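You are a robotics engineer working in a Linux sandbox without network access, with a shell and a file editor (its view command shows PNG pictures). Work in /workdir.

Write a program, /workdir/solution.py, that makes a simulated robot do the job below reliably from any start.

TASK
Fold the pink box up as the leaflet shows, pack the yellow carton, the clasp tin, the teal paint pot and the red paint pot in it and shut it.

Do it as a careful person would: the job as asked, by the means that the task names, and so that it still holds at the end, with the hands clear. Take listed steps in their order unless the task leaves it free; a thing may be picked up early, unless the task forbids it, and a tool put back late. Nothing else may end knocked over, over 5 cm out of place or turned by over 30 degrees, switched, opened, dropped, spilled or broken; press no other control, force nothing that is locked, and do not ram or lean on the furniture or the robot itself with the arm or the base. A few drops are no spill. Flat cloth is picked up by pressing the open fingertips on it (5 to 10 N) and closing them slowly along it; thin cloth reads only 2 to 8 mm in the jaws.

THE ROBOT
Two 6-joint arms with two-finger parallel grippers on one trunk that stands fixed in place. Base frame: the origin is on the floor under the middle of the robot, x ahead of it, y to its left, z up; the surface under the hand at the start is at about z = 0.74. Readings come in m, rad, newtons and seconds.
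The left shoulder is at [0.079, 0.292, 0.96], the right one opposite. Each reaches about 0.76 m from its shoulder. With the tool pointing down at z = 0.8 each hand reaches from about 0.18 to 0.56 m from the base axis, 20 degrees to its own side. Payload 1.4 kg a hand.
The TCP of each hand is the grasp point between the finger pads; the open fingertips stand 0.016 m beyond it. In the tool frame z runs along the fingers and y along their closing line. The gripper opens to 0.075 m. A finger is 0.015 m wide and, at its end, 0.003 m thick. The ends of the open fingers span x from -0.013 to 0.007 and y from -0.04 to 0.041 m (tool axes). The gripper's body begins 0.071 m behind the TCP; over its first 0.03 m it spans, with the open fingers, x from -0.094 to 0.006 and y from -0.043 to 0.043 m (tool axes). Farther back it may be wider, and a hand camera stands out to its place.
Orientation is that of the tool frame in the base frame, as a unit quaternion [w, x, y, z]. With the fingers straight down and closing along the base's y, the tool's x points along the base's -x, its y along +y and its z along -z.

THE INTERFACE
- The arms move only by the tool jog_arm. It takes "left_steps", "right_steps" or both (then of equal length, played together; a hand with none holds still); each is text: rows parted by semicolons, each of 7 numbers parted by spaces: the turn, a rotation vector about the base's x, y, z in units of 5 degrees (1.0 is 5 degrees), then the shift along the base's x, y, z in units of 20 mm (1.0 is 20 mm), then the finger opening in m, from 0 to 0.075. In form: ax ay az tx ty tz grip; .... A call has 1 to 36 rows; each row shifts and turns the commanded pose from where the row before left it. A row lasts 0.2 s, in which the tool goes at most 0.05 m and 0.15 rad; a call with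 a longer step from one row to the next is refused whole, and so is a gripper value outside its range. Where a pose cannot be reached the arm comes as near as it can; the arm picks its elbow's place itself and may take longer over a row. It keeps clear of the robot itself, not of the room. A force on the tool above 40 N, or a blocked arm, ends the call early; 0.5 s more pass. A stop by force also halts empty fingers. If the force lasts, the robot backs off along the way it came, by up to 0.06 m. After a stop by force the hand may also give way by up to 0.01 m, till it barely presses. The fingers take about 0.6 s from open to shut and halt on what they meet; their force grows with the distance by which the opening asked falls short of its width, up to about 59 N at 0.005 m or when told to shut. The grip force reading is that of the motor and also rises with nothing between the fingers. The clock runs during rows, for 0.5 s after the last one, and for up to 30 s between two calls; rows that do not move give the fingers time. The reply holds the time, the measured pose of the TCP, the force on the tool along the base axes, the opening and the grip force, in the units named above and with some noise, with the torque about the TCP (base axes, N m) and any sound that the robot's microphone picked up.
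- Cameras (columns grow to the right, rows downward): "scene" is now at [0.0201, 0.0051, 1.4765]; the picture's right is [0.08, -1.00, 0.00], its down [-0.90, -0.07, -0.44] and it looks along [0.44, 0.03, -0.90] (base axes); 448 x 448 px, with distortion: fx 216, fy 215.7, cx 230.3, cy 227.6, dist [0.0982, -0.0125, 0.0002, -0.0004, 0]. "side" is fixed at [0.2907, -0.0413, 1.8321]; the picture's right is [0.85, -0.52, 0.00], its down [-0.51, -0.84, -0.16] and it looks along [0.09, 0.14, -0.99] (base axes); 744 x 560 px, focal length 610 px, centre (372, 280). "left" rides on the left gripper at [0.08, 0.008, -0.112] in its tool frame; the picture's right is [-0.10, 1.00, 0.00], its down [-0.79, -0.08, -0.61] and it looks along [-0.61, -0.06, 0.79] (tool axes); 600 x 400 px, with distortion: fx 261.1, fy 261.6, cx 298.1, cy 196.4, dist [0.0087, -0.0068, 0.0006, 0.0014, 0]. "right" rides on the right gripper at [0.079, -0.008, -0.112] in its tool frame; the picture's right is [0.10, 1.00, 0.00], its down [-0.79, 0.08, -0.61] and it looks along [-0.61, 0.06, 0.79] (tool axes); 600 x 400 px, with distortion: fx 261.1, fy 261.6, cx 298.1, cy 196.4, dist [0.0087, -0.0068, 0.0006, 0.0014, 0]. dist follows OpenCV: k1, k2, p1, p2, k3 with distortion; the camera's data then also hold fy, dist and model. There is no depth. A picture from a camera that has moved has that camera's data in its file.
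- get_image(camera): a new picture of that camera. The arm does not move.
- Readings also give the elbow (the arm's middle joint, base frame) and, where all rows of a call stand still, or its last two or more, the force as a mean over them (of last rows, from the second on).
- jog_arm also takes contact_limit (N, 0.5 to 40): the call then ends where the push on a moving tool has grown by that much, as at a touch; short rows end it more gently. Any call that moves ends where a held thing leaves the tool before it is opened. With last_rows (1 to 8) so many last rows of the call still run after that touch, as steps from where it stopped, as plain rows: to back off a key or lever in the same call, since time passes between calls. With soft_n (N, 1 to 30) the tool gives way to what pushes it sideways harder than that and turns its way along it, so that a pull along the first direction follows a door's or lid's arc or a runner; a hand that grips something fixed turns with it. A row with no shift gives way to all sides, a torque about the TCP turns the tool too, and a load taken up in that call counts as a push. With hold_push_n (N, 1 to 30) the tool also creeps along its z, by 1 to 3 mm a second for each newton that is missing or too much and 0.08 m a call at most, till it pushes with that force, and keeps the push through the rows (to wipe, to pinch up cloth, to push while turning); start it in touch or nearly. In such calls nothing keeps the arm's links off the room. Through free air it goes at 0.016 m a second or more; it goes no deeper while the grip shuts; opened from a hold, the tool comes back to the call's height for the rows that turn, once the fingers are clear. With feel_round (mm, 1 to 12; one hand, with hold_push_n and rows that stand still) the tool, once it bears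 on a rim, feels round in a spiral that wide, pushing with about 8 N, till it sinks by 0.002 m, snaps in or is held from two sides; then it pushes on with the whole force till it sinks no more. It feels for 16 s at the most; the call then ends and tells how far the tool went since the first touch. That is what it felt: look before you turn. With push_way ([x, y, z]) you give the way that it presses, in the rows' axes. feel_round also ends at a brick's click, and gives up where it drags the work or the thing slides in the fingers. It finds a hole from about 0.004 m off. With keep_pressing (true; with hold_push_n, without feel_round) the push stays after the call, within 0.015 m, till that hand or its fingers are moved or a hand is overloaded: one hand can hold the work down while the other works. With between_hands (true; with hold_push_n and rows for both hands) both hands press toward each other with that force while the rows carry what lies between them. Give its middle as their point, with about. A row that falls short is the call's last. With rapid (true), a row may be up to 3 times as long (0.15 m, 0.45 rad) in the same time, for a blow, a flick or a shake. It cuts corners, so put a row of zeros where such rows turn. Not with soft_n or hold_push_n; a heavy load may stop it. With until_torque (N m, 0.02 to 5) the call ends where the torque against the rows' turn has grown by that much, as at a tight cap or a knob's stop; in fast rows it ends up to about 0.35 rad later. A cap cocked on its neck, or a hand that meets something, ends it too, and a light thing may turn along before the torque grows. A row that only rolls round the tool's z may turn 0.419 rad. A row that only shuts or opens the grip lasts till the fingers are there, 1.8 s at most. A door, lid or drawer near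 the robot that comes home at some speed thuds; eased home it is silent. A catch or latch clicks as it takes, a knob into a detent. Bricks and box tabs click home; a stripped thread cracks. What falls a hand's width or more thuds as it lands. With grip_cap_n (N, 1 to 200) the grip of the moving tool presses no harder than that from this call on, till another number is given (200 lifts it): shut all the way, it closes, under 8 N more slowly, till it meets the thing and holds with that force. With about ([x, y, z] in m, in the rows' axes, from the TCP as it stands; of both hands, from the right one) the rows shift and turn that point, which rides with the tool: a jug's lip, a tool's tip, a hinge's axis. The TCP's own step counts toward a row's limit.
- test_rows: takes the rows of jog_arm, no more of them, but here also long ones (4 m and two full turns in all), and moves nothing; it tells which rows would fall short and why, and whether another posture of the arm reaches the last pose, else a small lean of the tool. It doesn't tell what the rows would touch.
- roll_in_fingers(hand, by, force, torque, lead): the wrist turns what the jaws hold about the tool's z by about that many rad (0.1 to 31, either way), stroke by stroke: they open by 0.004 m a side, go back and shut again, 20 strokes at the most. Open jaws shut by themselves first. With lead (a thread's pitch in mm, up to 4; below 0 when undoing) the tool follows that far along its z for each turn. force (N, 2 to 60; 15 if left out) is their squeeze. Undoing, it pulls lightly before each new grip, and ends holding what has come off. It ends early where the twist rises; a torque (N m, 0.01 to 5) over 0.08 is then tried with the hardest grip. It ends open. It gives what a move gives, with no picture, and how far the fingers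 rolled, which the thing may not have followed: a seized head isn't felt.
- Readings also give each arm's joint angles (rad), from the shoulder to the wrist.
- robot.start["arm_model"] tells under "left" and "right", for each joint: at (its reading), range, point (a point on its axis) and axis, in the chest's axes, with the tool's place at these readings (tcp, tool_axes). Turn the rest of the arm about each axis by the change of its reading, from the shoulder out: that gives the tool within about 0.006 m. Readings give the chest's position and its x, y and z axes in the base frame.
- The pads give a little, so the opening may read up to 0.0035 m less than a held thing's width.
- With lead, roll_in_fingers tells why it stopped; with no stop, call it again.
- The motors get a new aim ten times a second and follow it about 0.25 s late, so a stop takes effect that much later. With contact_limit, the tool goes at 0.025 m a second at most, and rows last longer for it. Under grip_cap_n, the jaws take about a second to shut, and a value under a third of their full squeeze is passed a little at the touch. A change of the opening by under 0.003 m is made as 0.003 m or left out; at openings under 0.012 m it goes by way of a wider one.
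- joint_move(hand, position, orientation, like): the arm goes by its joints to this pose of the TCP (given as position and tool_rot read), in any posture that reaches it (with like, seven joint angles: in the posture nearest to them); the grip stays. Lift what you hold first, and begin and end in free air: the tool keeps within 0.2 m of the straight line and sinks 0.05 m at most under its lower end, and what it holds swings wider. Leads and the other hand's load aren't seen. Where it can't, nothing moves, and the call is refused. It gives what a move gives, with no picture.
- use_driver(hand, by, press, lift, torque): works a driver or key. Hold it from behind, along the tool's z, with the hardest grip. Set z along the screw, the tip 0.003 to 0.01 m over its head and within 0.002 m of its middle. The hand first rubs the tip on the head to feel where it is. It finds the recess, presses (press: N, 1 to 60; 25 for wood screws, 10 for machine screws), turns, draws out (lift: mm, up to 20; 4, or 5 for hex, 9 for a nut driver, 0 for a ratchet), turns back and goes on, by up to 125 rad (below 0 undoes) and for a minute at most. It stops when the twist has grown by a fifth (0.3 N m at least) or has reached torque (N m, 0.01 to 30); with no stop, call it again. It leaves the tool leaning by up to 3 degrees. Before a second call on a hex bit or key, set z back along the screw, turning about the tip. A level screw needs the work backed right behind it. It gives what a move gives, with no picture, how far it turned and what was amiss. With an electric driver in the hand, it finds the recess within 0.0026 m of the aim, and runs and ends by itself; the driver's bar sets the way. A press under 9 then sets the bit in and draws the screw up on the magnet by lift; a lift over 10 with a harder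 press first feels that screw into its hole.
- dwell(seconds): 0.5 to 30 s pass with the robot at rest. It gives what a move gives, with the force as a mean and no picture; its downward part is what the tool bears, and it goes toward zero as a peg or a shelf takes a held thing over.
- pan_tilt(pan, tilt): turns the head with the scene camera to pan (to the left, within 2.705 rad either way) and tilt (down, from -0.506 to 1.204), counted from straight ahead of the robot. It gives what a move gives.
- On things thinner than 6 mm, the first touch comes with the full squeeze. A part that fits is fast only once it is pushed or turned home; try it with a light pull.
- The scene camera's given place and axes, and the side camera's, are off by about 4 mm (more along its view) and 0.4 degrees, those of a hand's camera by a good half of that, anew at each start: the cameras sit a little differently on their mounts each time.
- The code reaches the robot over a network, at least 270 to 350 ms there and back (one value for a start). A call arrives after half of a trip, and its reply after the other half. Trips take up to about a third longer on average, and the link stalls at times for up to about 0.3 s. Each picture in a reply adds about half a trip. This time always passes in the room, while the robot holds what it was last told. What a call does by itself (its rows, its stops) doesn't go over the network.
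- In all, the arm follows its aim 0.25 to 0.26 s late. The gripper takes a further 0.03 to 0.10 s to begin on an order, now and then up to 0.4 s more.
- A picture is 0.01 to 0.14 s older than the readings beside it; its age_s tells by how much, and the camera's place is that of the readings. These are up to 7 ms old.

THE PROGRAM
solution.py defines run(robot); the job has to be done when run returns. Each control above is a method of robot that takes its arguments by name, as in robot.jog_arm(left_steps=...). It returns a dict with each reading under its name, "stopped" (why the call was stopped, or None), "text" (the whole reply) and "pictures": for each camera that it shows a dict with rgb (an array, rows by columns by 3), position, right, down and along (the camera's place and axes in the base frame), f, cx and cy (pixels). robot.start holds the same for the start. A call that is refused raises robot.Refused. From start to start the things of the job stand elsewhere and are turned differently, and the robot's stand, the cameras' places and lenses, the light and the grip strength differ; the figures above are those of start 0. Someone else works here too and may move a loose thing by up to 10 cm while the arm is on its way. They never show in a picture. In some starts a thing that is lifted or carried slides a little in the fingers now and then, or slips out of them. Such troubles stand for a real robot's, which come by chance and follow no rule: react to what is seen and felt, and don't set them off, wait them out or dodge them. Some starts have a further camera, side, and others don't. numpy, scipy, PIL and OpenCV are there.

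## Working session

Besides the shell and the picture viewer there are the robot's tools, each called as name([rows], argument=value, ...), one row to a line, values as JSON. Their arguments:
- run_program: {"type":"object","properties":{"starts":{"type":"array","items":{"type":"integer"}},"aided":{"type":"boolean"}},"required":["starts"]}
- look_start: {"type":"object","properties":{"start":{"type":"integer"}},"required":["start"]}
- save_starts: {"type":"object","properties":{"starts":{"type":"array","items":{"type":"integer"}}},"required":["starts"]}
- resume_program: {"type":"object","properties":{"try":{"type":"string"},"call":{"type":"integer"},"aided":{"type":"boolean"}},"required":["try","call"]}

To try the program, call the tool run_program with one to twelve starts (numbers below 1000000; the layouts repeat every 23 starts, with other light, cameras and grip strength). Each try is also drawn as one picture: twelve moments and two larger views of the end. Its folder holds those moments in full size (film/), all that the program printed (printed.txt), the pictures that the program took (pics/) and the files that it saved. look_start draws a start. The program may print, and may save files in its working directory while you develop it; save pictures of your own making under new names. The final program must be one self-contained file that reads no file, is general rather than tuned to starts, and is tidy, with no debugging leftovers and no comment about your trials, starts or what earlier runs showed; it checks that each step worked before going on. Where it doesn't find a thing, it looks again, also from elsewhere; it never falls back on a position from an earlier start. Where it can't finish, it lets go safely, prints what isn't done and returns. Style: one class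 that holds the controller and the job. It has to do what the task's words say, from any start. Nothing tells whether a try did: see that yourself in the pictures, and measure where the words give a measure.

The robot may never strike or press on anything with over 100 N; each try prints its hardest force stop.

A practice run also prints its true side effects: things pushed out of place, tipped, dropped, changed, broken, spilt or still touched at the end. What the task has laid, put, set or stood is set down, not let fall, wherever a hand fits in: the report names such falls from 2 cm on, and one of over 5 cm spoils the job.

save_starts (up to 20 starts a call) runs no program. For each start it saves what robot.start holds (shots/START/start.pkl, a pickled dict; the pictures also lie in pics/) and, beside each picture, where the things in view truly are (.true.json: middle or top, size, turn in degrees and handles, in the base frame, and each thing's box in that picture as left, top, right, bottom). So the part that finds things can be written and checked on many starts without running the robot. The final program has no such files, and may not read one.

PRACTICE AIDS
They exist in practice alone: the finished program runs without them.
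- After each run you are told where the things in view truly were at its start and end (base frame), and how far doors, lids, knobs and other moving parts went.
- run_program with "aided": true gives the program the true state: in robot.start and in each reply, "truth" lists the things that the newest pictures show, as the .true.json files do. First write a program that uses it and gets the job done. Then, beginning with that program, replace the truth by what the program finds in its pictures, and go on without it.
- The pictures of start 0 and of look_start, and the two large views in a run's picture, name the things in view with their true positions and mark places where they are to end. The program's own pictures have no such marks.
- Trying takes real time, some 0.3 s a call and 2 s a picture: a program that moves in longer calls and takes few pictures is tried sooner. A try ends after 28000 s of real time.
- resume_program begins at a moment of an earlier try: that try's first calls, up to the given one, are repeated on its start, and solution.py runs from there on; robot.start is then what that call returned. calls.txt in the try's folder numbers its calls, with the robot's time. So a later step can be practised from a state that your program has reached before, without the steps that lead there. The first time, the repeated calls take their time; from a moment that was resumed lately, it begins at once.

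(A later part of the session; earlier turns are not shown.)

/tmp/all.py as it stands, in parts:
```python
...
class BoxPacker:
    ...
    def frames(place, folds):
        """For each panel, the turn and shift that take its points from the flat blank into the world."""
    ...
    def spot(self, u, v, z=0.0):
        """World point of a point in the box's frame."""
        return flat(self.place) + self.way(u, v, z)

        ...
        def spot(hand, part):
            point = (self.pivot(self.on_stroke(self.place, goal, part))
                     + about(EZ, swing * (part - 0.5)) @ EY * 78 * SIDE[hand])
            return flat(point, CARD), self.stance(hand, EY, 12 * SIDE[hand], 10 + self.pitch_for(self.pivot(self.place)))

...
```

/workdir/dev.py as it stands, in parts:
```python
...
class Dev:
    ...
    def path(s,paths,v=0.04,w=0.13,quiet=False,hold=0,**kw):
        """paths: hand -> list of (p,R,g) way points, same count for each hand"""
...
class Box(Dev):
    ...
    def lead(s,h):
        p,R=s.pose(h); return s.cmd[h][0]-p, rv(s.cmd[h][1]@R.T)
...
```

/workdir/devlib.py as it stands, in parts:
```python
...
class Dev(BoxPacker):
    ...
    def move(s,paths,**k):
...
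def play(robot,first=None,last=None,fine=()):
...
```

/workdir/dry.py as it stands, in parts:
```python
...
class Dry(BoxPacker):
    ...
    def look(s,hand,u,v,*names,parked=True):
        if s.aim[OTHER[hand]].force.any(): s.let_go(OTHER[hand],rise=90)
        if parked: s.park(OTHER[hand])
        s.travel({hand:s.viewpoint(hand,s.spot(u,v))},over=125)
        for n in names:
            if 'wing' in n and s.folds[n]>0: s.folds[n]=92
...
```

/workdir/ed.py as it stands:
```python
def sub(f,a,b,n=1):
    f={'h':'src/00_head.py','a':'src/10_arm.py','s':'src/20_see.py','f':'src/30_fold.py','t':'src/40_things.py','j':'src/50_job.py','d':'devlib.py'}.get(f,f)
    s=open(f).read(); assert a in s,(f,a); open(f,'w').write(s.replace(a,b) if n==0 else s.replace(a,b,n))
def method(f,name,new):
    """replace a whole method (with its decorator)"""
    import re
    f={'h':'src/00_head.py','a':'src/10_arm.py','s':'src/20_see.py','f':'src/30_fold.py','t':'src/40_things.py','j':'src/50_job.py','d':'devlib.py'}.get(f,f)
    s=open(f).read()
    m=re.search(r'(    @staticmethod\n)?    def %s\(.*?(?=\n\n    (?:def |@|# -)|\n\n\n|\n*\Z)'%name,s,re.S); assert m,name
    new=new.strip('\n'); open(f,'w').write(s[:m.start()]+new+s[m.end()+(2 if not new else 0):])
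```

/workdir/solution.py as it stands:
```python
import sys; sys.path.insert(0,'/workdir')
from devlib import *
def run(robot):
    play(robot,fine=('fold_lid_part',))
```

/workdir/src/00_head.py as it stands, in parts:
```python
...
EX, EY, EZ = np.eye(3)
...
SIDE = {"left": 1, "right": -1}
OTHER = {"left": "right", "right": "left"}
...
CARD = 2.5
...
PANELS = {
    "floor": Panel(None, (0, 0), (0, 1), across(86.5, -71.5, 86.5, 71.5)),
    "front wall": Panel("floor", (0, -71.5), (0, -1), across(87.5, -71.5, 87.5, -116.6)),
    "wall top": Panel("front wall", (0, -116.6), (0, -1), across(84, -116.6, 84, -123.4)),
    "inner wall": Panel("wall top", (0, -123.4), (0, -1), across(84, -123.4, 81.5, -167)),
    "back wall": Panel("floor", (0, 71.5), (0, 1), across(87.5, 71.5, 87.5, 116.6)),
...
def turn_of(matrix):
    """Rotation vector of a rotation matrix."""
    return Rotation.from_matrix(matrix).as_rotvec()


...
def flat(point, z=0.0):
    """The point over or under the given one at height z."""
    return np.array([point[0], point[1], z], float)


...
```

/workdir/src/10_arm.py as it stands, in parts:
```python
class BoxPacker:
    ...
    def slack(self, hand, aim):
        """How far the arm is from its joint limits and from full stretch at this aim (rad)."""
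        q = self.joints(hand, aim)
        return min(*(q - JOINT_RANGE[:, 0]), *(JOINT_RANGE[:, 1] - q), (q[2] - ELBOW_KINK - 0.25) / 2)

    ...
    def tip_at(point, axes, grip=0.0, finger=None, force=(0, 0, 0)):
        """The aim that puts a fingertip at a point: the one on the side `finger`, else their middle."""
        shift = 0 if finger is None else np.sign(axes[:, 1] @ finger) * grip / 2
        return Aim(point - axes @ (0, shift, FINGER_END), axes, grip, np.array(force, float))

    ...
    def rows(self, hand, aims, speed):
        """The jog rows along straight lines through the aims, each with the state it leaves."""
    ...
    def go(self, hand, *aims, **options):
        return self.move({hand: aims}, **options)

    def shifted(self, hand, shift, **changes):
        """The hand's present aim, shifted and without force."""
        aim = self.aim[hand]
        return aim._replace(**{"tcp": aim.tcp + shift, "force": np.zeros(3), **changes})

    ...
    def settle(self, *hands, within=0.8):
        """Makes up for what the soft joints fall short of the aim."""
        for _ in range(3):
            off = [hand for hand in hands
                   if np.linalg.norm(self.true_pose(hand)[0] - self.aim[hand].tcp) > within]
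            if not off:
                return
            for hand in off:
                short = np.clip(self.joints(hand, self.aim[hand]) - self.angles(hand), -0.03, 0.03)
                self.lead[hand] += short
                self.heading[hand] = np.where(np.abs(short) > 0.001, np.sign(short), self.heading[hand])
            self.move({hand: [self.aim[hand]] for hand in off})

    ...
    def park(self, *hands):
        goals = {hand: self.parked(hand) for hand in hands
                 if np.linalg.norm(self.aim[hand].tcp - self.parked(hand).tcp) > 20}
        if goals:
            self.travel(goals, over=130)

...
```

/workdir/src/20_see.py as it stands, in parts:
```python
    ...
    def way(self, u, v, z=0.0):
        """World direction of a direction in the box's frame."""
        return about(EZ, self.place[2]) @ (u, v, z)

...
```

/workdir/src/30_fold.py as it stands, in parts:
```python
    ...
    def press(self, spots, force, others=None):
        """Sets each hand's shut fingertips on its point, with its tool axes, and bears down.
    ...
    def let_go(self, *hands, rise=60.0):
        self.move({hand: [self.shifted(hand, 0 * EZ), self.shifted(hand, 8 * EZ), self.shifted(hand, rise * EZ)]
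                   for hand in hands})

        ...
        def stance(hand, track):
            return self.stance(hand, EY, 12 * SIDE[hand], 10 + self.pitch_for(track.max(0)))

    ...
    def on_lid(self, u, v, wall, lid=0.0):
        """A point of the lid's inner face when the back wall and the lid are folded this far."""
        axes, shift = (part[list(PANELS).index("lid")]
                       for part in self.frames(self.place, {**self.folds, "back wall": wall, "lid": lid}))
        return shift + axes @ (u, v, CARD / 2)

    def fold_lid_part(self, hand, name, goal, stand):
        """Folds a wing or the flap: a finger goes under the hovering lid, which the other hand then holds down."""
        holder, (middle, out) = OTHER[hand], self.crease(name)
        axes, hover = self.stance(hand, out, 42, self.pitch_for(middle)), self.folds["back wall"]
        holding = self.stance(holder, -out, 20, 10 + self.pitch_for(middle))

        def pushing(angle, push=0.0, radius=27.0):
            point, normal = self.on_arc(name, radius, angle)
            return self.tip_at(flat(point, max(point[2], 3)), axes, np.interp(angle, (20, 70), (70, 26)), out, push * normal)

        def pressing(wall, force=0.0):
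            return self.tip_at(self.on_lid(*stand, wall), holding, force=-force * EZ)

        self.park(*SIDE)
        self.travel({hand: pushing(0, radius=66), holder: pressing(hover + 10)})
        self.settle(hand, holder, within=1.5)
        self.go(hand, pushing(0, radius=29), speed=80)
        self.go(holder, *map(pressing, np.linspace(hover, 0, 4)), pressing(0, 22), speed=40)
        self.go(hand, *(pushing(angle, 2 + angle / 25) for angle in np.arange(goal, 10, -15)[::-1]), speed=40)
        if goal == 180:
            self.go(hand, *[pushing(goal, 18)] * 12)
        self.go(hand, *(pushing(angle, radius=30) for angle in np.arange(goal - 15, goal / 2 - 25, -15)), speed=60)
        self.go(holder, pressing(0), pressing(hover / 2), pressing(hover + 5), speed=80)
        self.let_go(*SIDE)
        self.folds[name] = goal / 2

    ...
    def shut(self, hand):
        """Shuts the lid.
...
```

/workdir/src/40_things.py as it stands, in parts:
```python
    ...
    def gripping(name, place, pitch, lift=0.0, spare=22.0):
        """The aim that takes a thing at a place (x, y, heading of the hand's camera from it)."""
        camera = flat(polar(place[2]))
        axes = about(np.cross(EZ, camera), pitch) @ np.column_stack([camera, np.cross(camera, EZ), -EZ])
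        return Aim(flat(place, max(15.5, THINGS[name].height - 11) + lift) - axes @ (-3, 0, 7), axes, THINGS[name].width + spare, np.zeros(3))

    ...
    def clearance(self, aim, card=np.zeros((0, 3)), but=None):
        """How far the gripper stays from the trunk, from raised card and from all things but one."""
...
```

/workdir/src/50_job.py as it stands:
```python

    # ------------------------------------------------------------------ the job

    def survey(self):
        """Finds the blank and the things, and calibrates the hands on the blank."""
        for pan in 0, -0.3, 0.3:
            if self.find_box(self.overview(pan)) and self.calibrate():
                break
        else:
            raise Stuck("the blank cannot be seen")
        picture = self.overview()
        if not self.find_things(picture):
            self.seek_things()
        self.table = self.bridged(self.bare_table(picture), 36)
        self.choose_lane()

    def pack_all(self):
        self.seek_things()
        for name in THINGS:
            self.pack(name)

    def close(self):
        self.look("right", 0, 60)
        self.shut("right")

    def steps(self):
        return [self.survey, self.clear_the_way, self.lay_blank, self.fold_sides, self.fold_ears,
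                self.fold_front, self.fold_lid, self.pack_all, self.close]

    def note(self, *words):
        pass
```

```bash
cd /workdir; f=runs/049_start25/log.txt; grep "LOOK\|MARK\|>>" $f | cut -c1-200; grep -v "let_go\|park\|settle" $f | sed -n '/LOOK #310/,$p' | head -26 | sed 's/fold_lid_part<repeat<fold_lid//' | cut -c1-160;  sed -n '/MARK pack_all/,$p' $f | cut -c1-200
```

```text
   LOOK #310 True share 0.98 [344.7 -30.4 -90.4] err [ 4.7 -0.4  0.6] BW 16/16
   LOOK #381 True share 0.96 [350.  -30.1 -90.2] err [ 7.  -0.1  0.8] RW 98/97 LW 102/98
   LOOK #397 True share 0.87 [ 399.4   26.4 -179.7] err [ 6.4 -0.6  0.3] BW 12/14
   LOOK #427 True share 0.90 [ 397.2   22.7 -179.4] err [ 4.2 -3.3  0.6] FL 57/52
== MARK fold_lid call 428 t761 LS=91 RS=89 LBE=81 RBE=82 WT=80 BW=13 LW=98 RW=97 FL=52 | 393 26 1 y-180 t0
   >> #445 stopped in row 4 (right hand): the held thing left the tool; the commanded pose is now the measured one
   LOOK #455 True share 0.88 [ 399.6   28.5 -179.6] err [6.6 2.5 0.4] 
   >> #464 stopped in row 5 (right hand): the held thing left the tool; the commanded pose is now the measured one
   LOOK #474 True share 0.88 [ 399.8   28.3 -179.6] err [6.8 2.3 0.4] 
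== MARK pack_all call 532 t944 LS=91 RS=89 LFE=90 RFE=90 LBE=81 RBE=82 FW=89 WT=80 IW=99 BW=13 | 393 26 1 y-180 t0
   LOOK #535 True share 0.85 [ 398.1   28.1 -179.4] err [5.1 2.1 0.6] 
== MARK close call 561 t1001 LBE=89 RBE=89 FW=89 WT=82 IW=97 BW=84 LID=69 LW=96 RW=96 FL=27 | 397 29 1 y-178 t0
   LOOK #310 True share 0.98 [344.7 -30.4 -90.4] err [ 4.7 -0.4  0.6] BW 16/16
#312 t592 travel<fold_lid_part<repeat r tip [121.8 185.8  26. ] err [-0.2  2.8 -0.4] F [0 0 1] w70 l tip [ 15.2 168.7  58.4] err [ 3.1 -4.4  7.3] F [0 1 2] w0  
#316 t597  r tip [ 86.1 180.   27. ] err [ 1.1 -2.9  0.7] F [ 1 -4  3] w70  | 340 -30 1 y-91 t0
#317 t598  l tip [ 13.1 180.7  32. ] err [ 1.1  0.2 -0.7] F [-4 -7  2] w0  | 340 -30 2 y-91 t0
#318 t599  l tip [ 12.  183.3  23.1] err [0.  0.4 0.2] F [-3 -6  2] w0  | 340 -30 8 y-91 t5
#319 t600  l tip [ 12.7 184.7  13.1] err [0.7 0.3 0.4] F [-1 -3  2] w0  | 342 -29 21 y-91 t13
#320 t602  l tip [ 13.6 186.7   6.9] err [1.5 1.6 4.3] F [-1 -2  6] w0 RW=8 | 344 -30 21 y-91 t14
#321 t603  l tip [  8.9 182.8  -2. ] err [-3.1 -2.1 -4.5] F [-3 -5 24] w0 RW=13 | 344 -30 19 y-91 t14
#322 t604  r tip [ 86.6 181.8  27.3] err [ 4.  -1.2 -3. ] F [ 3  1 -5] w70  | 344 -30 19 y-91 t14
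#323 t605  r tip [ 88.4 181.7  30. ] err [ 4.7 -1.3 -3.8] F [ 2  7 -8] w62 RW=22 | 344 -30 19 y-91 t14
#324 t606  r tip [ 90.  181.5  31.1] err [ 5.4 -1.5 -4. ] F [ 4 -1 -6] w48 RW=32 | 344 -30 19 y-91 t14
#325 t607  r tip [ 89.4 181.3  32.6] err [ 5.4 -1.7 -2.7] F [ 5 -1 -4] w35 RW=45 | 344 -30 19 y-91 t14
#326 t609  r tip [ 86.3 181.4  32.8] err [ 5.3 -1.6 -2.5] F [ 7 -2 -2] w26 RW=57 | 344 -30 19 y-91 t14
#327 t610  r tip [ 79.  181.3  33.5] err [ 5.  -1.7 -3.2] F [ 7  4 -1] w26 RW=74 | 344 -30 19 y-91 t14
#328 t611  r tip [ 70.  181.1  34.1] err [ 3.1 -2.  -2. ] F [ 6 -2  1] w26 RW=97 | 344 -30 19 y-91 t14
#329 t612  r tip [ 63.  180.1  32.6] err [ 2.8 -2.9 -1.1] F [6 1 3] w26 RW=115 | 344 -30 19 y-91 t14
#330 t613  r tip [ 55.5 180.1  27.1] err [ 1.2 -2.8 -2.6] F [ 4 -3  5] w26 RW=137 | 344 -30 19 y-91 t14
#331 t614  r tip [ 52.  180.2  21.5] err [ 2.2 -2.7 -2.9] F [ 3 -3  6] w26 RW=154 | 344 -30 19 y-91 t14
#332 t615  r tip [ 50.2 180.4  14.2] err [ 3.4 -2.5 -3.7] F [ 3 -5  9] w26 RW=172 | 344 -30 19 y-91 t14
#333 t616  r tip [ 50.9 180.2  12.5] err [ 5.4 -2.7  1. ] F [ 7 -3 17] w25  | 344 -30 19 y-91 t14
#334 t617  r tip [ 51.4 179.4  10.1] err [ 5.9 -3.4 -1.3] F [ 8 -4 26] w25  | 344 -30 19 y-91 t14
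#335 t618  r tip [ 45.4 181.8  19.5] err [ 1.7 -1.   0.7] F [1 1 1] w26 RW=168 | 344 -30 19 y-91 t14
#336 t619  r tip [ 48.8 182.2  26.3] err [ 1.7 -0.7  0.4] F [ 0  3 -2] w26 RW=152 | 344 -30 19 y-91 t14
#337 t620  r tip [ 53.8 182.3  31.9] err [ 1.7 -0.7  0. ] F [-1  4 -1] w26 RW=137 | 344 -30 19 y-91 t14
#338 t621  r tip [ 59.7 182.4  36.1] err [ 1.1 -0.6 -0.3] F [-1  5 -2] w26 RW=124 | 344 -30 19 y-91 t14
#339 t622  r tip [ 65.6 181.6  38.1] err [-0.3 -1.4 -1. ] F [-1  4 -2] w26 RW=113 | 344 -30 19 y-91 t14
== MARK pack_all call 532 t944 LS=91 RS=89 LFE=90 RFE=90 LBE=81 RBE=82 FW=89 WT=80 IW=99 BW=13 | 393 26 1 y-180 t0
#533 t948 travel<park<look l tip [ 142.6 -250.9  263.5] err [ 0.   1.7 -1.5] F [0 2 0] w43  | 393 26 1 y-180 t0
#534 t951 travel<look<close r tip [ 14.6  52.3 143.3] err [0.9 1.4 0.9] F [ 6  4 -2] w0  | 393 26 1 y-180 t0
   LOOK #535 True share 0.85 [ 398.1   28.1 -179.4] err [5.1 2.1 0.6] 
#536 t954 travel<park<shut r tip [144.6 308.  264.1] err [-1.1  1.3 -0.8] F [-1 -1  2] w0  | 393 26 1 y-180 t0
#537 t958 travel<press<shut l tip [ -0.1 -65.7  56.2] err [-0.   0.3 -1.8] F [-1 -1  3] w0 r tip [ -2.4 292.2   5.4] err [-2.4  0.6  0.5] F [1 0 2] w0  | 393 26 1 y-180 t0
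#538 t959 settle<press<shut l tip [ -0.3 -67.   57.7] err [-0.3 -1.  -0.3] F [3 1 1] w0 r tip [  1.2 291.5   4.3] err [ 1.2 -0.1 -0.7] F [-3  2 -3] w0  | 393 26 1 y-180 t0
#539 t961 press<shut<close l tip [  0.2 -68.5  45.5] err [ 0.2 -2.4 -2.4] F [ 3  1 10] w0  | 393 26 1 y-180 t0
#540 t968 shut<close r tip [-0.2 18.3 76. ] err [-0.  -3.9  2. ] F [1 0 4] w0 BW=90 LID=63 | 393 26 1 y-180 t0
#541 t971 shut<close r tip [ 2.4 50.1 39.7] err [ 2.5  3.1 -2.1] F [-1 -1  3] w75 LBE=90 RBE=90 LID=68 | 393 26 1 y-180 t0
#542 t972 settle<shut<close r tip [ 3.  48.7 38.8] err [ 2.8  1.6 -2.9] F [6 3 4] w75  | 393 26 1 y-180 t0
#543 t973 settle<shut<close r tip [ 2.6 48.3 39.4] err [ 2.5  1.3 -2.3] F [-2  2  0] w75  | 393 26 1 y-180 t0
#544 t974 settle<shut<close r tip [ 0.7 48.4 40.4] err [ 0.7  1.5 -1.3] F [3 3 0] w75  | 393 26 1 y-180 t0
#545 t976 shut<close l tip [  2.1 -89.4 109.8] err [ 2.  -0.   1.5] F [-4 -1 -2] w30 LID=65 | 394 29 1 y-180 t0
#546 t977 settle<shut<close l tip [ -1.7 -89.4 108.6] err [-1.7 -0.1  0.2] F [4 1 2] w30  | 394 29 1 y-180 t0
#547 t978 settle<shut<close l tip [  2.4 -89.6 107.8] err [ 2.4 -0.1 -0.4] F [-2 -1 -3] w30  | 394 29 1 y-180 t0
#548 t980 settle<shut<close l tip [ -1.4 -89.6 108.8] err [-1.5 -0.2  0.5] F [3 1 1] w30  | 394 29 1 y-180 t0
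#549 t981 shut<close l tip [ -1.7 -73.2  99.2] err [-1.7  0.1  0.9] F [ 1 -2  2] w30  | 394 29 1 y-180 t0
#550 t983 shut<close l tip [ -1.1 -57.5  87.1] err [-1.2  1.8  0.8] F [ 4 -2  2] w30 BW=88 LID=68 FL=81 | 394 29 1 y-180 t0
#551 t984 shut<close l tip [ -1.6 -47.2  81.3] err [-1.7 -1.9  1. ] F [  4 -13   6] w30 BW=85 LID=79 | 396 26 9 y-180 t6
#552 t986 shut<close r tip [-5.5 51.5 38.7] err [-5.3  6.3 -1.3] F [ 1 10  7] w75 l tip [ -1.7 -49.8  70.2] err [-1.7 -4.3 -0.9] F [  4 -15   7] w29 FL=74 | 397 21 3 y-179 t2
#553 t987 shut<close r tip [-5.6 49.9 38.4] err [-5.4  6.9  0.8] F [ 1 16 10] w75 l tip [ -1.4 -50.9  64.5] err [-1.5 -4.5  2.3] F [  5 -20  12] w29 LID=80 FL=71 | 397 20 1 y-179 t0
#554 t989 shut<close r tip [-6.3 45.1 35. ] err [-6.   4.4  0.5] F [0 6 8] w75 l tip [ -1.6 -58.2  62.5] err [-1.6 -0.7 -1.7] F [-1 -1  1] w30 BW=90 LID=83 FL=54 | 397 22 1 y-179 t0
#555 t992 shut<close r tip [-6.8 39.5 34.1] err [-6.4  0.1  1.2] F [3 4 4] w75 l tip [ -2.6 -92.5  73.5] err [-2.7 -1.1 -0.8] F [ 0  2 -2] w30 LID=85 FL=42 | 397 28 1 y-178 t0
#556 t994 travel<press<shut l tip [  2.2 -45.5  57.6] err [ 2.2 -0.5 -0. ] F [ 0 -1  2] w0  | 397 28 1 y-178 t0
#557 t995 settle<press<shut l tip [  1.2 -45.   57.3] err [ 1.1 -0.  -0.3] F [ 5 -1  2] w0 FL=39 | 397 28 1 y-178 t0
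#558 t997 press<shut<close l tip [  1.7 -44.4  49.6] err [1.6 0.5 2. ] F [-1 -2 14] w0 LID=88 FL=8 | 397 28 1 y-178 t0
#559 t998 let_go<shut<close r tip [-8.7 34.9 96.3] err [-8.3 -4.3  3.3] F [ 0  1 -2] w75  | 397 28 1 y-178 t0
#560 t1000 let_go<shut<close l tip [ -1.6 -44.5 108.2] err [-1.6  0.5  0.6] F [ 1 -1 -2] w0 WT=82 IW=97 BW=84 LID=70 FL=27 | 397 29 1 y-178 t0
== MARK close call 561 t1001 LBE=89 RBE=89 FW=89 WT=82 IW=97 BW=84 LID=69 LW=96 RW=96 FL=27 | 397 29 1 y-178 t0
#562 t1005 travel<park l tip [ 141.3 -253.3  264.5] err [ 1.2  0.1 -0.4] F [0 1 0] w0 r tip [146.5 306.2 266.5] err [ 0.8 -0.4  1.5] F [0 0 0] w75 LID=53 | 397 29 1 y-178 t0
```

```bash
cd /workdir && f=runs/049_start25/log.txt; sed -n '/MARK fold_lid/,/^#490/p' $f | grep -v "park\|overview" | cut -c1-170
```

```text
== MARK fold_lid call 428 t761 LS=91 RS=89 LBE=81 RBE=82 WT=80 BW=13 LW=98 RW=97 FL=52 | 393 26 1 y-180 t0
#434 t777 travel<take<pack r tip [ 70.1 422.9  68.1] err [ 0.2 -1.3  2. ] F [-1  0  2] w70  | 393 26 1 y-180 t0
#435 t778 settle<take<pack r tip [ 69.2 424.2  65.3] err [-0.7  0.1 -0.8] F [ 2 -2  1] w70  | 393 26 1 y-180 t0
   note seen yellow carton [ 329.5 -405.5   -1. ] 0.8 3.64 T [ 324. -402.  180.]
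#437 t780 travel<take<pack r tip [ 72.5 426.5  51.2] err [ 1.5 -1.1  0.1] F [-3  1 -1] w70  | 393 26 1 y-180 t0
#438 t781 settle<take<pack r tip [ 69.7 427.4  51.5] err [-1.3 -0.2  0.4] F [-2  0 -2] w70  | 393 26 1 y-180 t0
   note seen yellow carton [ 381.5 -354.5    0. ] 0.59 72.84 T [ 377. -350. -178.]
#440 t784 travel<take<pack r tip [ 19.2 376.4  52.6] err [ 0.8 -0.8  1.6] F [-1 -1  3] w70  | 393 26 1 y-180 t0
#441 t785 settle<take<pack r tip [ 18.6 376.7  50. ] err [ 0.1 -0.4 -1. ] F [ 3 -1  1] w70  | 393 26 1 y-180 t0
   note seen yellow carton [ 382.5 -353.5    2. ] 0.79 1.41 T [ 377. -350. -178.]
#443 t787 take<pack<pack_all r tip [ 17.6 376.5   5.8] err [ 0.1  0.5 -0.3] F [-1 -1  3] w70  | 393 26 1 y-180 t0
#444 t790 take<pack<pack_all r tip [ 16.7 375.6   4.2] err [-0.8 -0.4 -1.9] F [ 0 -1  0] w47  | 393 26 1 y-180 t0
   >> #445 stopped in row 4 (right hand): the held thing left the tool; the commanded pose is now the measured one
#445 t791 put<pack<pack_all STOP r tip [ 17.  343.6  48. ] err [0. 0. 0.] F [-1  0 -3] w33  | 393 26 1 y-180 t0
#446 t792 release<put<pack r tip [ 17.1 343.8  47.8] err [ 0.1  0.2 -0.2] F [0 1 0] w18  | 393 26 1 y-180 t0
#447 t794 release<put<pack r tip [ 17.1 343.9  47.8] err [ 0.1  0.3 -0.2] F [-1  1  0] w75  | 393 26 1 y-180 t0
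#448 t795 release<put<pack r tip [ 17.3 343.8 117.3] err [ 0.3  0.2 -0.7] F [ 0 -1 -3] w75  | 393 26 1 y-180 t0
#454 t812 travel<look<pack r tip [ 30.5  -7.3 149.6] err [ 0.5  2.  -0.2] F [ 5  5 -2] w0  | 393 26 1 y-180 t0
   LOOK #455 True share 0.88 [ 399.6   28.5 -179.6] err [6.6 2.5 0.4] 
#456 t816 travel<take<pack r tip [ 16.7 380.1  67.7] err [-1.1  1.8  1.7] F [0 0 2] w70  | 393 26 1 y-180 t0
#457 t817 settle<take<pack r tip [ 18.5 377.3  65.8] err [ 0.7 -1.  -0.3] F [1 0 1] w70  | 393 26 1 y-180 t0
   note seen yellow carton [ 383.  -351.5    4. ] 0.8 1.58 T [ 377. -350. -176.]
#459 t819 travel<take<pack r tip [ 19.1 380.9  52. ] err [0.8 1.1 1. ] F [-1  0  1] w70  | 393 26 1 y-180 t0
#460 t820 settle<take<pack r tip [ 17.9 378.4  50.7] err [-0.3 -1.4 -0.3] F [1 1 2] w70  | 393 26 1 y-180 t0
   note seen yellow carton [ 382.5 -352.     4. ] 0.79 0.71 T [ 377. -350. -176.]
#462 t822 take<pack<pack_all r tip [ 17.6 377.6   6.7] err [-1.1 -2.6  0.6] F [0 1 3] w70  | 393 26 1 y-180 t0
#463 t825 take<pack<pack_all r tip [ 17.3 377.1   5.5] err [-1.4 -3.1 -0.6] F [1 0 1] w47  | 393 26 1 y-180 t0
   >> #464 stopped in row 5 (right hand): the held thing left the tool; the commanded pose is now the measured one
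#464 t826 put<pack<pack_all STOP r tip [ 17.8 333.1  51.1] err [0. 0. 0.] F [ 0  0 -2] w34  | 393 26 1 y-180 t0
#465 t828 release<put<pack r tip [ 17.9 333.3  51.1] err [ 0.1  0.2 -0. ] F [0 0 0] w19  | 393 26 1 y-180 t0
#466 t829 release<put<pack r tip [ 17.9 333.1  51.1] err [ 0.1 -0.   0. ] F [0 0 0] w75  | 393 26 1 y-180 t0
#467 t830 release<put<pack r tip [ 18.5 333.2 119.9] err [ 0.7  0.1 -1.3] F [-2  0 -2] w75  | 393 26 1 y-180 t0
#473 t846 travel<look<pack r tip [ 30.5  -8.  151.4] err [0.4 1.2 1.7] F [ 5  5 -2] w0  | 393 26 1 y-180 t0
   LOOK #474 True share 0.88 [ 399.8   28.3 -179.6] err [6.8 2.3 0.4] 
#475 t851 travel<take<pack r tip [ 15.7 374.3  66. ] err [-1.6  0.2 -0.1] F [0 0 2] w70  | 393 26 1 y-180 t0
#476 t852 settle<take<pack r tip [ 17.4 374.3  65.2] err [-0.   0.2 -0.8] F [-3  0 -1] w70  | 393 26 1 y-180 t0
   note seen yellow carton [ 383. -349.    5.] 0.8 3.16 T [ 377. -346. -175.]
#478 t854 travel<take<pack r tip [ 17.7 376.1  50.6] err [-0.7 -0.9 -0.4] F [1 0 1] w70  | 393 26 1 y-180 t0
   note seen yellow carton [ 382.5 -349.     5. ] 0.79 0.5 T [ 377. -346. -175.]
#480 t856 take<pack<pack_all r tip [ 17.5 376.5   5.9] err [-1.3 -0.6 -0.2] F [0 0 3] w70  | 393 26 1 y-180 t0
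#481 t858 take<pack<pack_all r tip [ 17.3 376.7   5.7] err [-1.6 -0.4 -0.4] F [-1  0  2] w47  | 393 26 1 y-180 t0
#482 t863 put<pack<pack_all r tip [29.4 19.3 64.4] err [ 1.2 -0.8  0.7] F [3 5 0] w47  | 393 26 1 y-180 t0
#483 t864 settle<put<pack r tip [28.1 20.4 61.8] err [ 0.   0.4 -2. ] F [ 0 -1  0] w47  | 393 26 1 y-180 t0
#484 t865 settle<put<pack r tip [29.  19.7 63.5] err [ 0.9 -0.3 -0.3] F [-2 -2 -4] w47  | 393 26 1 y-180 t0
#485 t867 put<pack<pack_all r tip [26.7 18.8 10.8] err [-1.3 -1.1  2.2] F [1 0 1] w47  | 393 26 1 y-180 t0
#486 t868 settle<put<pack r tip [27.4 18.7  9.6] err [-0.6 -1.2  1. ] F [-1 -1  5] w47  | 393 26 1 y-180 t0
#487 t869 settle<put<pack r tip [27.5 19.   9.3] err [-0.5 -1.1  0.7] F [3 4 5] w47  | 393 26 1 y-180 t0
#488 t870 release<put<pack r tip [27.4 18.9  9.3] err [-0.6 -1.1  0.7] F [4 4 4] w47  | 393 26 1 y-180 t0
#489 t871 release<put<pack r tip [27.9 20.1  8.2] err [-0.1  0.  -0.4] F [0 1 1] w57  | 393 26 1 y-180 t0
#490 t872 release<put<pack r tip [29.7 22.7 76.4] err [ 1.6  2.5 -2.2] F [ 0  0 -1] w57  | 393 26 1 y-180 t0
```

```bash
cd /workdir && python3 - <<'E'
from ed import *
sub('a','''                self.lead[hand] += short
                self.heading[hand] = np.where(np.abs(short) > 0.001, np.sign(short), self.heading[hand])
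''','''                self.lead[hand] += 0.75 * short
                self.heading[hand] = np.clip(self.heading[hand] + np.clip(short / 0.002, -1.2, 1.2), -1, 1)
''')
method('f','on_lid','''
    def on_panel(self, name, u, v, folds):
        """A point in the middle of a panel's card and its inward normal, when the box is folded this far."""
        axes, shift = (part[list(PANELS).index(name)] for part in self.frames(self.place, {**self.folds, **folds}))
        return shift + axes @ (u, v, 0), axes[:, 2]
''')
sub('f','''            return self.tip_at(self.on_lid(*stand, wall), holding, force=-force * EZ)''','''            point, normal = self.on_panel("lid", *stand, {"back wall": wall, "lid": 0})
            return self.tip_at(point + CARD / 2 * normal, holding, force=-force * EZ)''')
sub('f','''        self.go(hand, *(pushing(angle, 2 + angle / 25) for angle in np.arange(goal, 10, -15)[::-1]), speed=40)
        if goal == 180:
            self.go(hand, *[pushing(goal, 18)] * 12)
''','''        for angles in (15, 30, 45), (60, 75, 90):
            self.go(hand, *(pushing(angle, 5.5) for angle in angles), speed=25)
            self.settle(hand, within=4)
        self.go(hand, *(pushing(angle, 2 + angle / 25) for angle in range(105, goal + 1, 15)), speed=40)
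        if goal == 180:
            self.go(hand, *[pushing(goal, 18)] * 12)
''')
method('f','shut','''
    def swing_lid(self, hand):
        """Swings the lid over while the other hand steadies the tray, till the jaws straddle its back corner."""
        holder, back = OTHER[hand], self.way(0, 1)

        def pushing(wall, lid, along, force=1.5, lean=42.0, grip=0.0):
            point, normal = self.on_panel("lid", 0, 116.6 + along, {"back wall": wall, "lid": lid})
            point = point - (CARD / 2 + 1) * normal
            return self.tip_at(flat(point, max(point[2], 5)), self.stance(hand, back, lean, 12), grip, -back, force * normal)

        self.park(*SIDE)
        self.press({holder: (self.spot(0, -66, 48), self.stance(holder, -back, 55, 10))}, 10, {hand: pushing(0, 0, 175, 0)})
        self.go(hand, pushing(0, 0, 128, 0), pushing(22, 3, 126), pushing(36, 7, 124), pushing(55, 11, 122),
                pushing(72, 11, 120), pushing(90, 11, 118), pushing(90, 30, 112), pushing(90, 45, 100, 2, 35),
                pushing(90, 56, 84, 2, 25), pushing(90, 63, 66, 3, 18), speed=80)
        self.go(hand, pushing(90, 63, 66, 3, 18, 75), pushing(90, 64, 64, 3, 30, 75), self.straddling(hand, 25), speed=60)
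        self.settle(hand, within=2)
        self.go(holder, self.shifted(holder, 0 * EZ), self.shifted(holder, self.way(0, -34, 14)),
                self.shifted(holder, self.way(0, -50, 40)), speed=60)

    def straddling(self, hand, gape, push=0.0, down=3.0):
        """The aim with one finger high on the back wall and the other on the lid, which gapes by this angle."""
        back = self.way(0, 1)
        return self.tip_at(self.spot(0, 72, 32), self.stance(hand, back, 12 + 0.95 * gape, 12), 75, back, -push * back - down * EZ)

    def tuck_flap(self, hand):
        """Bends the springy flap in behind the front wall, while the other hand backs the box and holds the lid."""
        backer, back, rest = OTHER[hand], self.way(0, 1), self.folds["flap"]
        axes = self.stance(hand, -back, 48, 10)

        def guiding(gape, angle):
            point, normal = self.on_panel("flap", 0, 272, {"back wall": 90, "lid": 90 - gape, "flap": angle})
            push = np.clip(0.17 * (angle - rest), 0, 8)
            return self.tip_at(point - (CARD / 2 - 0.27 * push) * normal, axes, 30, -back, push * normal)

        def both(*steps, speed):
            aims = [guiding(*step) for step in steps]
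            self.move({hand: aims, backer: [self.straddling(backer, min(25, gape + 2), 0.8 * aim.force @ back)
                                            for (gape, _), aim in zip(steps, aims)]}, speed=speed)

        ready = guiding(33, rest)
        self.go(hand, ready._replace(tcp=ready.tcp - 35 * back), ready, speed=80)
        self.settle(hand, within=1.5)
        both((27, rest + 2), (24, 64), (23, 78), speed=40)
        both((22, 94), (21, 108), speed=40)
        self.settle(hand, backer, within=2)
        both((17, 108), (14, 105), (11.5, 100), speed=25)
        self.settle(hand, within=2.5)
        self.move({backer: [self.straddling(backer, 8, 3, 8), self.straddling(backer, 3, 0, 8)],
                   hand: [self.shifted(hand, self.way(0, -10, 2)), self.shifted(hand, self.way(0, -35, 14))]}, speed=20)
        self.press({hand: (self.spot(0, -45, 47.6), self.stance(hand, -back, 30, 10))}, 8)
        self.go(backer, self.shifted(backer, self.way(0, 8, 4)), self.shifted(backer, self.way(0, 20, 60)))
        self.let_go(hand)
        self.folds.update({"back wall": 88, "lid": 92, "flap": 87})
''')
sub('j','''        self.shut("right")
''','''        self.swing_lid("right")
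        self.tuck_flap("left")
        self.look("right", 0, 0, "lid")
''')
open('solution.py','w').write('''import sys; sys.path.insert(0,'/workdir')
from devlib import *
def run(robot):
    play(robot)
''')
E
python3 dry.py 2>&1 | cut -c1-150
```

```text
lane -35
     ('roll_front<fold_front', 'right') slack 0.02 [0.31, -0.29, 2.71, 0.37, 1.1, -2.03] trunk 20
523.3000000000009 ['seek', 'yell p32 [ 350 -295 -180]>[ 371    5 -180]', 'clas p24 [ 450 -295  120]>[ 445    5 -180]', 'teal p24 [350 225 165]>[ 432  
lane 0
523.5000000000007 ['seek', 'yell p32 [ 350 -260 -180]>[ 371   40 -180]', 'clas p24 [ 450 -260  120]>[ 445   40 -180]', 'teal p24 [350 260 165]>[ 432  
lane 40
522.9000000000007 ['seek', 'yell p32 [ 350 -220 -180]>[ 371   80 -180]', 'clas p24 [ 450 -220 -105]>[ 445   80 -180]', 'teal p24 [ 350  300 -180]>[ 43
```

resume_program(try="049_start25", call=532, aided=true)

```text
start 25: the program crashed; ended at 953 s after 0 calls; force stops 1, the hardest at 61 N; side effects: yellow carton was let fall 4 cm into its place; picture: runs/050_start25/film.png
truly, at the start (base frame, m): pink box middle [0.422, -0.108, 0.741], turned -71.0 degrees; yellow carton middle [0.358, -0.302, 0.753], turned 151.0 degrees; pink box inside top [0.423, -0.108, 0.743], turned -71.0 degrees; clasp tin middle [0.526, -0.367, 0.751], turned -172.0 degrees; teal paint pot middle [0.354, 0.064, 0.756], turned 128.0 degrees; red paint pot middle [0.516, 0.096, 0.756], turned -149.0 degrees; pink box right front ear middle [0.365, -0.242, 0.741], turned to -0.0 degrees (shut 90.0, open 0.0); pink clay dish middle [0.29, 0.414, 0.751], turned -90.0 degrees; price tag middle [0.375, 0.37, 0.765], turned -90.0 degrees; pink box wall top middle [0.308, -0.147, 0.741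], turned to -0.0 degrees (shut 90.0, open 0.0); pink box inner wall middle [0.284, -0.155, 0.741], turned to 0.0 degrees (shut 90.0, open 0.0); pink box front wall middle [0.332, -0.138, 0.741], turned to -0.0 degrees (shut 90.0, open 0.0); green clay dish middle [0.29, 0.326, 0.751], turned -90.0 degrees; pink box right side middle [0.457, -0.211, 0.741], turned to 0.0 degrees (shut 90.0, open 0.0); card holder middle [0.375, 0.37, 0.747], turned -90.0 degrees; green cat key ring middle [0.28, 0.537, 0.773], turned -90.0 degrees
truly, at the end (base frame, m): pink box middle [0.391, 0.026, 0.741], turned -179.0 degrees; yellow carton middle [0.359, 0.0, 0.756], turned -179.0 degrees; pink box inside top [0.391, 0.024, 0.743], turned -179.0 degrees; clasp tin middle [0.526, -0.367, 0.751], turned -172.0 degrees; teal paint pot middle [0.312, 0.148, 0.756], turned 143.0 degrees; red paint pot middle [0.419, 0.231, 0.756], turned -134.0 degrees; pink box wall top middle [0.39, 0.095, 0.787], turned to 82.0 degrees (shut 90.0, open 0.0); pink box left back ear middle [0.453, -0.045, 0.764], turned to 81.4 degrees (shut 90.0, open 0.0); pink box left side middle [0.477, 0.028, 0.764], turned to 90.6 degrees (shut 90.0, open 0.0); pink box inner wall middle [0.39, 0.091, 0.765], turned to 96.9 degrees (shut 90.0, open 0.0); pink box right back ear middle [0.331, -0.047, 0.764], turned to 81.9 degrees (shut 90.0, open 0.0); pink box front wall middle [0.39, 0.098, 0.764], turned to 89.4 degrees (shut 90.0, open 0.0); pink box right side middle [0.304, 0.025, 0.764], turned to 88.8 degrees (shut 90.0, open 0.0); pink box back wall middle [0.393, -0.067, 0.747], turned to 14.1 degrees (shut 90.0, open 0.0); pink box lid middle [0.394, -0.154, 0.768], turned to -0.7 degrees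 (shut 90.0, open 0.0); pink box left lid wing middle [0.474, -0.151, 0.785], turned to 97.5 degrees (shut 90.0, open 0.0)
truly, parts that move: pink box right front ear turns from 90 (shut) to 0 (open) degrees: -0 at the start, -0 to 90.3 on the way, 89.6 at the end; pink box wall top turns from 90 (shut) to 0 (open) degrees: -0 at the start, -0 to 82 on the way, 82 at the end; pink box inner wall turns from 90 (shut) to 0 (open) degrees: 0 at the start, 0 to 98.8 on the way, 96.9 at the end; pink box front wall turns from 90 (shut) to 0 (open) degrees: -0 at the start, -0 to 90.1 on the way, 89.4 at the end; pink box right side turns from 90 (shut) to 0 (open) degrees: 0 at the start, 0 to 88.8 on the way, 88.8 at the end; pink box left side turns from 90 (shut) to 0 (open) degrees: 91.3 at the start, 89.7 to 91.3 on the way, 90.6 at the end; pink box left back ear turns from 90 (shut) to 0 (open) degrees: 81.3 at the start, 81.3 to 86.1 on the way, 81.4 at the end; pink box back wall turns from 90 (shut) to 0 (open) degrees: 0.1 at the start, 0.1 to 45.1 on the way, 14.1 at the end
Traceback (most recent call last):
  File "solution.py", line 4, in run
    play(robot)
    ~~~~^^^^^^^
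  File "/workdir/devlib.py", line 125, in play
    d=Dev(robot); d.robot.watch=False; out=[]; d.fine=fine
  File "/workdir/devlib.py", line 39, in __init__
    d,f=min((np.abs(pickle.load(open(f,'rb'))['q']-q).max()-1e-12*os.path.getmtime(f),f) for f in fs)
        ~~~^^^^^^^^^^^^^^^^^^^^^^^^^^^^^^^^^^^^^^^^^^^^^^^^^^^^^^^^^^^^^^^^^^^^^^^^^^^^^^^^^^^^^^^^^^
ValueError: min() iterable argument is empty
```

resume_program(try="048_start41", call=421, aided=true)

```text
start 41: the program ran to its end; ended at 901 s after 33 calls; force stops 0; side effects: none; picture: runs/051_start41/film.png
truly, at the start (base frame, m): pink box middle [0.414, -0.018, 0.741], turned -88.0 degrees; yellow carton middle [0.413, -0.213, 0.753], turned -147.0 degrees; pink box inside top [0.415, -0.018, 0.743], turned -88.0 degrees; clasp tin middle [0.691, -0.198, 0.751], turned -95.0 degrees; teal paint pot middle [0.573, 0.161, 0.756], turned 174.0 degrees; red paint pot middle [0.39, 0.242, 0.756], turned -135.0 degrees; pink box left front ear middle [0.314, 0.088, 0.741], turned to -0.0 degrees (shut 90.0, open 0.0); pink box left side middle [0.411, 0.091, 0.741], turned to 0.0 degrees (shut 90.0, open 0.0); pink box front wall middle [0.319, -0.021, 0.741], turned to -0.0 degrees (shut 90.0, open 0.0); pink box wall top middle [0.294, -0.022, 0.741], turned to -0.0 degrees (shut 90.0, open 0.0); pink box inner wall middle [0.268, -0.023, 0.741], turned to -0.0 degrees (shut 90.0, open 0.0); pink box left back ear middle [0.504, 0.093, 0.741], turned to 0.0 degrees (shut 90.0, open 0.0); pink box back wall middle [0.508, -0.016, 0.741], turned to -0.0 degrees (shut 90.0, open 0.0); folded t-shirt middle [0.45, -0.563, 0.771], turned -89.0 degrees; pink box right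 front ear middle [0.32, -0.13, 0.741], turned to -0.0 degrees (shut 90.0, open 0.0); folded t-shirt middle [0.441, -0.56, 0.75], turned -91.0 degrees
truly, at the end (base frame, m): pink box middle [0.403, 0.087, 0.741], turned -180.0 degrees; yellow carton middle [0.373, 0.064, 0.756], turned 179.0 degrees; pink box inside top [0.403, 0.085, 0.743], turned -180.0 degrees; clasp tin middle [0.447, 0.064, 0.754], turned -65.0 degrees; teal paint pot middle [0.432, 0.11, 0.759], turned 98.0 degrees; red paint pot middle [0.367, 0.116, 0.759], turned 152.0 degrees; pink box right front ear middle [0.344, 0.155, 0.764], turned to 89.6 degrees (shut 90.0, open 0.0); pink box wall top middle [0.402, 0.155, 0.787], turned to 79.6 degrees (shut 90.0, open 0.0); green clay dish middle [0.34, 0.426, 0.751], turned -90.0 degrees; pink box front wall middle [0.402, 0.159, 0.764], turned to 89.5 degrees (shut 90.0, open 0.0); pink box inner wall middle [0.402, 0.152, 0.766], turned to 99.4 degrees (shut 90.0, open 0.0); pink box right side middle [0.316, 0.087, 0.764], turned to 89.6 degrees (shut 90.0, open 0.0); pink box lid flap middle [0.402, 0.147, 0.763], turned to 84.9 degrees (shut 90.0, open 0.0); pink box right lid wing middle [0.323, 0.082, 0.767], turned to 98.2 degrees (shut 90.0, open 0.0); pink box lid middle [0.403, 0.08, 0.784], turned to 94.8 degrees (shut 90.0, open 0.0); pink box left front ear middle [0.46, 0.156, 0.764], turned to 89.6 degrees (shut 90.0, open 0.0)
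truly, parts that move: pink box left front ear turns from 90 (shut) to 0 (open) degrees: -0 at the start, -16.4 to 148.5 on the way, 89.6 at the end; pink box left side turns from 90 (shut) to 0 (open) degrees: 0 at the start, 0 to 142.1 on the way, 89.5 at the end; pink box front wall turns from 90 (shut) to 0 (open) degrees: -0 at the start, -0 to 90.7 on the way, 89.5 at the end; pink box wall top turns from 90 (shut) to 0 (open) degrees: -0 at the start, -0 to 98.3 on the way, 79.6 at the end; pink box inner wall turns from 90 (shut) to 0 (open) degrees: -0 at the start, -0 to 109 on the way, 99.4 at the end; pink box left back ear turns from 90 (shut) to 0 (open) degrees: 0 at the start, -16.3 to 156.8 on the way, 89.4 at the end; pink box back wall turns from 90 (shut) to 0 (open) degrees: -0 at the start, -0.5 to 90.5 on the way, 87.6 at the end; pink box right front ear turns from 90 (shut) to 0 (open) degrees: -0 at the start, -26.2 to 154.4 on the way, 89.6 at the end
close#453 t901
```

```bash
cd /workdir && f=runs/051_start41/log.txt; cat $f | grep -v "park" | sed 's/<close//' | cut -c1-200
```

```text
resumed pack_all # 421 dq -0.0018
#423 t839 travel<look r tip [ 32.9  52.8 150.7] err [1.7 0.1 1.1] F [ 5  6 -2] w0  | 401 82 1 y180 t0
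   LOOK #424 True share 0.79 [ 402.2   86.3 -179.9] err [   1.2    4.3 -359.9] 
#426 t847 travel<press<swing_lid l tip [  1.4 -67.5  57.2] err [ 1.5 -1.5 -0.8] F [-1  0  3] w0 r tip [  1.  292.5   5.8] err [1.  0.9 0.9] F [0 0 3] w0  | 401 82 1 y180 t0
#427 t848 settle<press<swing_lid l tip [ -0.1 -66.4  58.3] err [-0.1 -0.4  0.3] F [5 2 2] w0 r tip [  1.1 291.3   4.4] err [ 1.1 -0.3 -0.5] F [2 0 3] w0  | 401 82 1 y180 t0
#428 t850 press<swing_lid l tip [  1.1 -67.8  44.6] err [ 1.1 -1.7 -3.3] F [-3 -1  6] w0  | 401 82 1 y180 t0
#429 t857 swing_lid r tip [ 0.2  6.  81.1] err [ 0.3 -7.3  2.6] F [4 2 2] w0 BW=90 LID=64 | 401 82 1 y180 t0
#430 t859 swing_lid r tip [ 2.9 43.  53.1] err [ 2.7  1.4 -0.7] F [0 0 4] w75 LBE=90 RBE=90 | 401 82 1 y180 t0
#431 t860 settle<swing_lid r tip [ 3.  42.6 52.1] err [ 2.9  1.1 -1.7] F [1 1 2] w75 LID=66 | 401 82 1 y180 t0
#432 t862 settle<swing_lid r tip [ 1.8 43.2 51.6] err [ 1.7  1.5 -2.2] F [6 3 2] w75  | 401 82 1 y180 t0
#433 t863 settle<swing_lid r tip [ 1.5 42.7 52.2] err [ 1.4  1.1 -1.6] F [3 3 2] w75  | 401 82 1 y180 t0
#434 t865 swing_lid l tip [   1.8 -116.5   85.7] err [ 1.7 -0.5 -2.2] F [-1  1 -2] w0  | 401 82 1 y180 t0
#435 t867 tuck_flap l tip [  1.6 -51.8 123.3] err [ 1.4 -0.1 -1.8] F [-3  0 -1] w30  | 401 82 1 y180 t0
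#436 t868 settle<tuck_flap l tip [ -0.6 -52.6 124.3] err [-0.7 -0.7 -0.7] F [ 0 -1 -2] w30  | 401 82 1 y180 t0
#437 t871 both<tuck_flap l tip [  2.3 -54.6  91.4] err [ 2.2 -0.7 -0.1] F [ 1 -3  3] w30 r tip [-1.9 38.6 55.7] err [-1.8 -2.9  1.7] F [-4 -1  0] w75 LID=70 FL=70 | 403 86 1 y-180 t0
#438 t872 both<tuck_flap l tip [  1.4 -40.8  86.1] err [1.3 2.4 2.7] F [ 0 -5  2] w30 r tip [-1.3 39.  54.2] err [-1.1 -1.9  1.3] F [4 8 1] w75 BW=85 LID=73 FL=106 | 403 86 1 y-180 t0
#439 t873 settle<tuck_flap l tip [  1.3 -41.2  84.2] err [1.2 1.9 0.8] F [ 3 -2  4] w30 r tip [-1.4 39.  54. ] err [-1.3 -1.9  1.1] F [5 7 2] w75  | 403 86 1 y-180 t0
#440 t874 settle<tuck_flap l tip [  0.8 -42.1  84.3] err [0.8 1.  0.9] F [ 3 -3  0] w30 r tip [-1.3 39.1 54. ] err [-1.2 -1.8  1.1] F [-3  2  1] w75  | 403 86 1 y-180 t0
#441 t875 settle<tuck_flap r tip [-1.4 39.6 53.7] err [-1.3 -1.2  0.7] F [1 3 2] w75  | 403 86 1 y-180 t0
#442 t877 both<tuck_flap l tip [  1.2 -46.9  64.3] err [1.1 1.8 2.1] F [ 1 -2  4] w30 r tip [-1.2 35.  50.4] err [-1.1 -2.6  2.5] F [4 7 4] w75 BW=88 LID=80 FL=108 | 403 86 1 y-180 t0
#443 t878 settle<tuck_flap l tip [  0.7 -47.8  63.1] err [0.6 0.9 0.9] F [ 2 -2  2] w30 FL=105 | 403 86 1 y-180 t0
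#444 t881 tuck_flap r tip [-1.3 37.  39.6] err [-1.3  1.4 -2. ] F [0 0 3] w75 l tip [ -2.4 -90.   70.4] err [-2.2 -5.9 -5.4] F [ 1  1 -3] w30 LID=92 FL=87 | 403 86 1 y-180 t0
#445 t883 travel<press<tuck_flap l tip [  1.5 -45.6  55.9] err [ 1.5 -0.6 -1.7] F [ 3 -1  3] w0  | 403 86 1 y-180 t0
#446 t884 settle<press<tuck_flap l tip [  0.1 -45.3  56.8] err [ 0.1 -0.2 -0.8] F [ 4 -1  0] w0  | 403 86 1 y-180 t0
#447 t886 press<tuck_flap l tip [  3.6 -51.4  40.8] err [ 3.5 -5.9 -6.5] F [4 1 2] w0 LID=94 | 403 87 1 y-180 t0
#448 t887 tuck_flap r tip [ -1.9  54.8 101.4] err [-2.  -0.9 -0.2] F [ 0  0 -2] w75  | 403 87 1 y-180 t0
#449 t889 let_go<tuck_flap l tip [  0.3 -47.1 106.4] err [ 0.3 -1.9 -1.1] F [ 0  0 -3] w0 FL=85 | 403 87 1 y-180 t0
#451 t894 travel<look r tip [ 74.8  -7.2 167. ] err [1.3 1.1 0.1] F [ 4  7 -2] w0  | 403 87 1 y-180 t0
   LOOK #452 True share 0.85 [ 405.9   92.3 -179.8] err [2.9 5.3 0.2] LID 91/95
== MARK close call 453 t896 RS=90 RFE=90 RBE=90 FW=90 WT=80 IW=99 BW=88 LID=95 RW=98 FL=85 | 403 87 1 y-180 t0
```

```bash
cd /workdir && python3 - <<'E'
from ed import *
sub('f','both((22, 94), (21, 108), speed=40)','both((22, 95), (21, 111), speed=40)')
sub('f','both((17, 108), (14, 105), (11.5, 100), speed=25)','both((17, 111), (14, 107), (11.5, 102), speed=25)')
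sub('f','0.8 * aim.force @ back','0.6 * aim.force @ back')
open('solution.py','w').write('''import sys; sys.path.insert(0,'/workdir')
from devlib import *
def run(robot):
    d=Dev(robot); d.park(*SIDE); out=[]; h='left'; k='teal paint pot'; said=0
    for x,y in (207,249),(200,120),(230,320),(200,400):
      for hd in range(45,330,30):
        for p in (-8,8,24):
            aims=[d.gripping(k,(x,y,hd),p,l) for l in (55,0)]
            sl=min(d.slack(h,a) for a in aims)
            if sl<0: continue
            tcp,axes=d.sent[h]; rows=[]
            for a in aims:
                rows.append(' '.join('%.4f'%v for v in (*np.degrees(turn_of(a.axes@axes.T))/5,*(a.tcp-tcp)/20,a.grip/1e3))); tcp,axes=a.tcp,a.axes
            t=robot.test_rows(left_steps=';'.join(rows))['text']
            out.append((x,y,hd,p,sl,d.clearance(aims[1]),t))
    pickle.dump(out,open('reach.pkl','wb'))
''')
E
```

```text
(no output)
```

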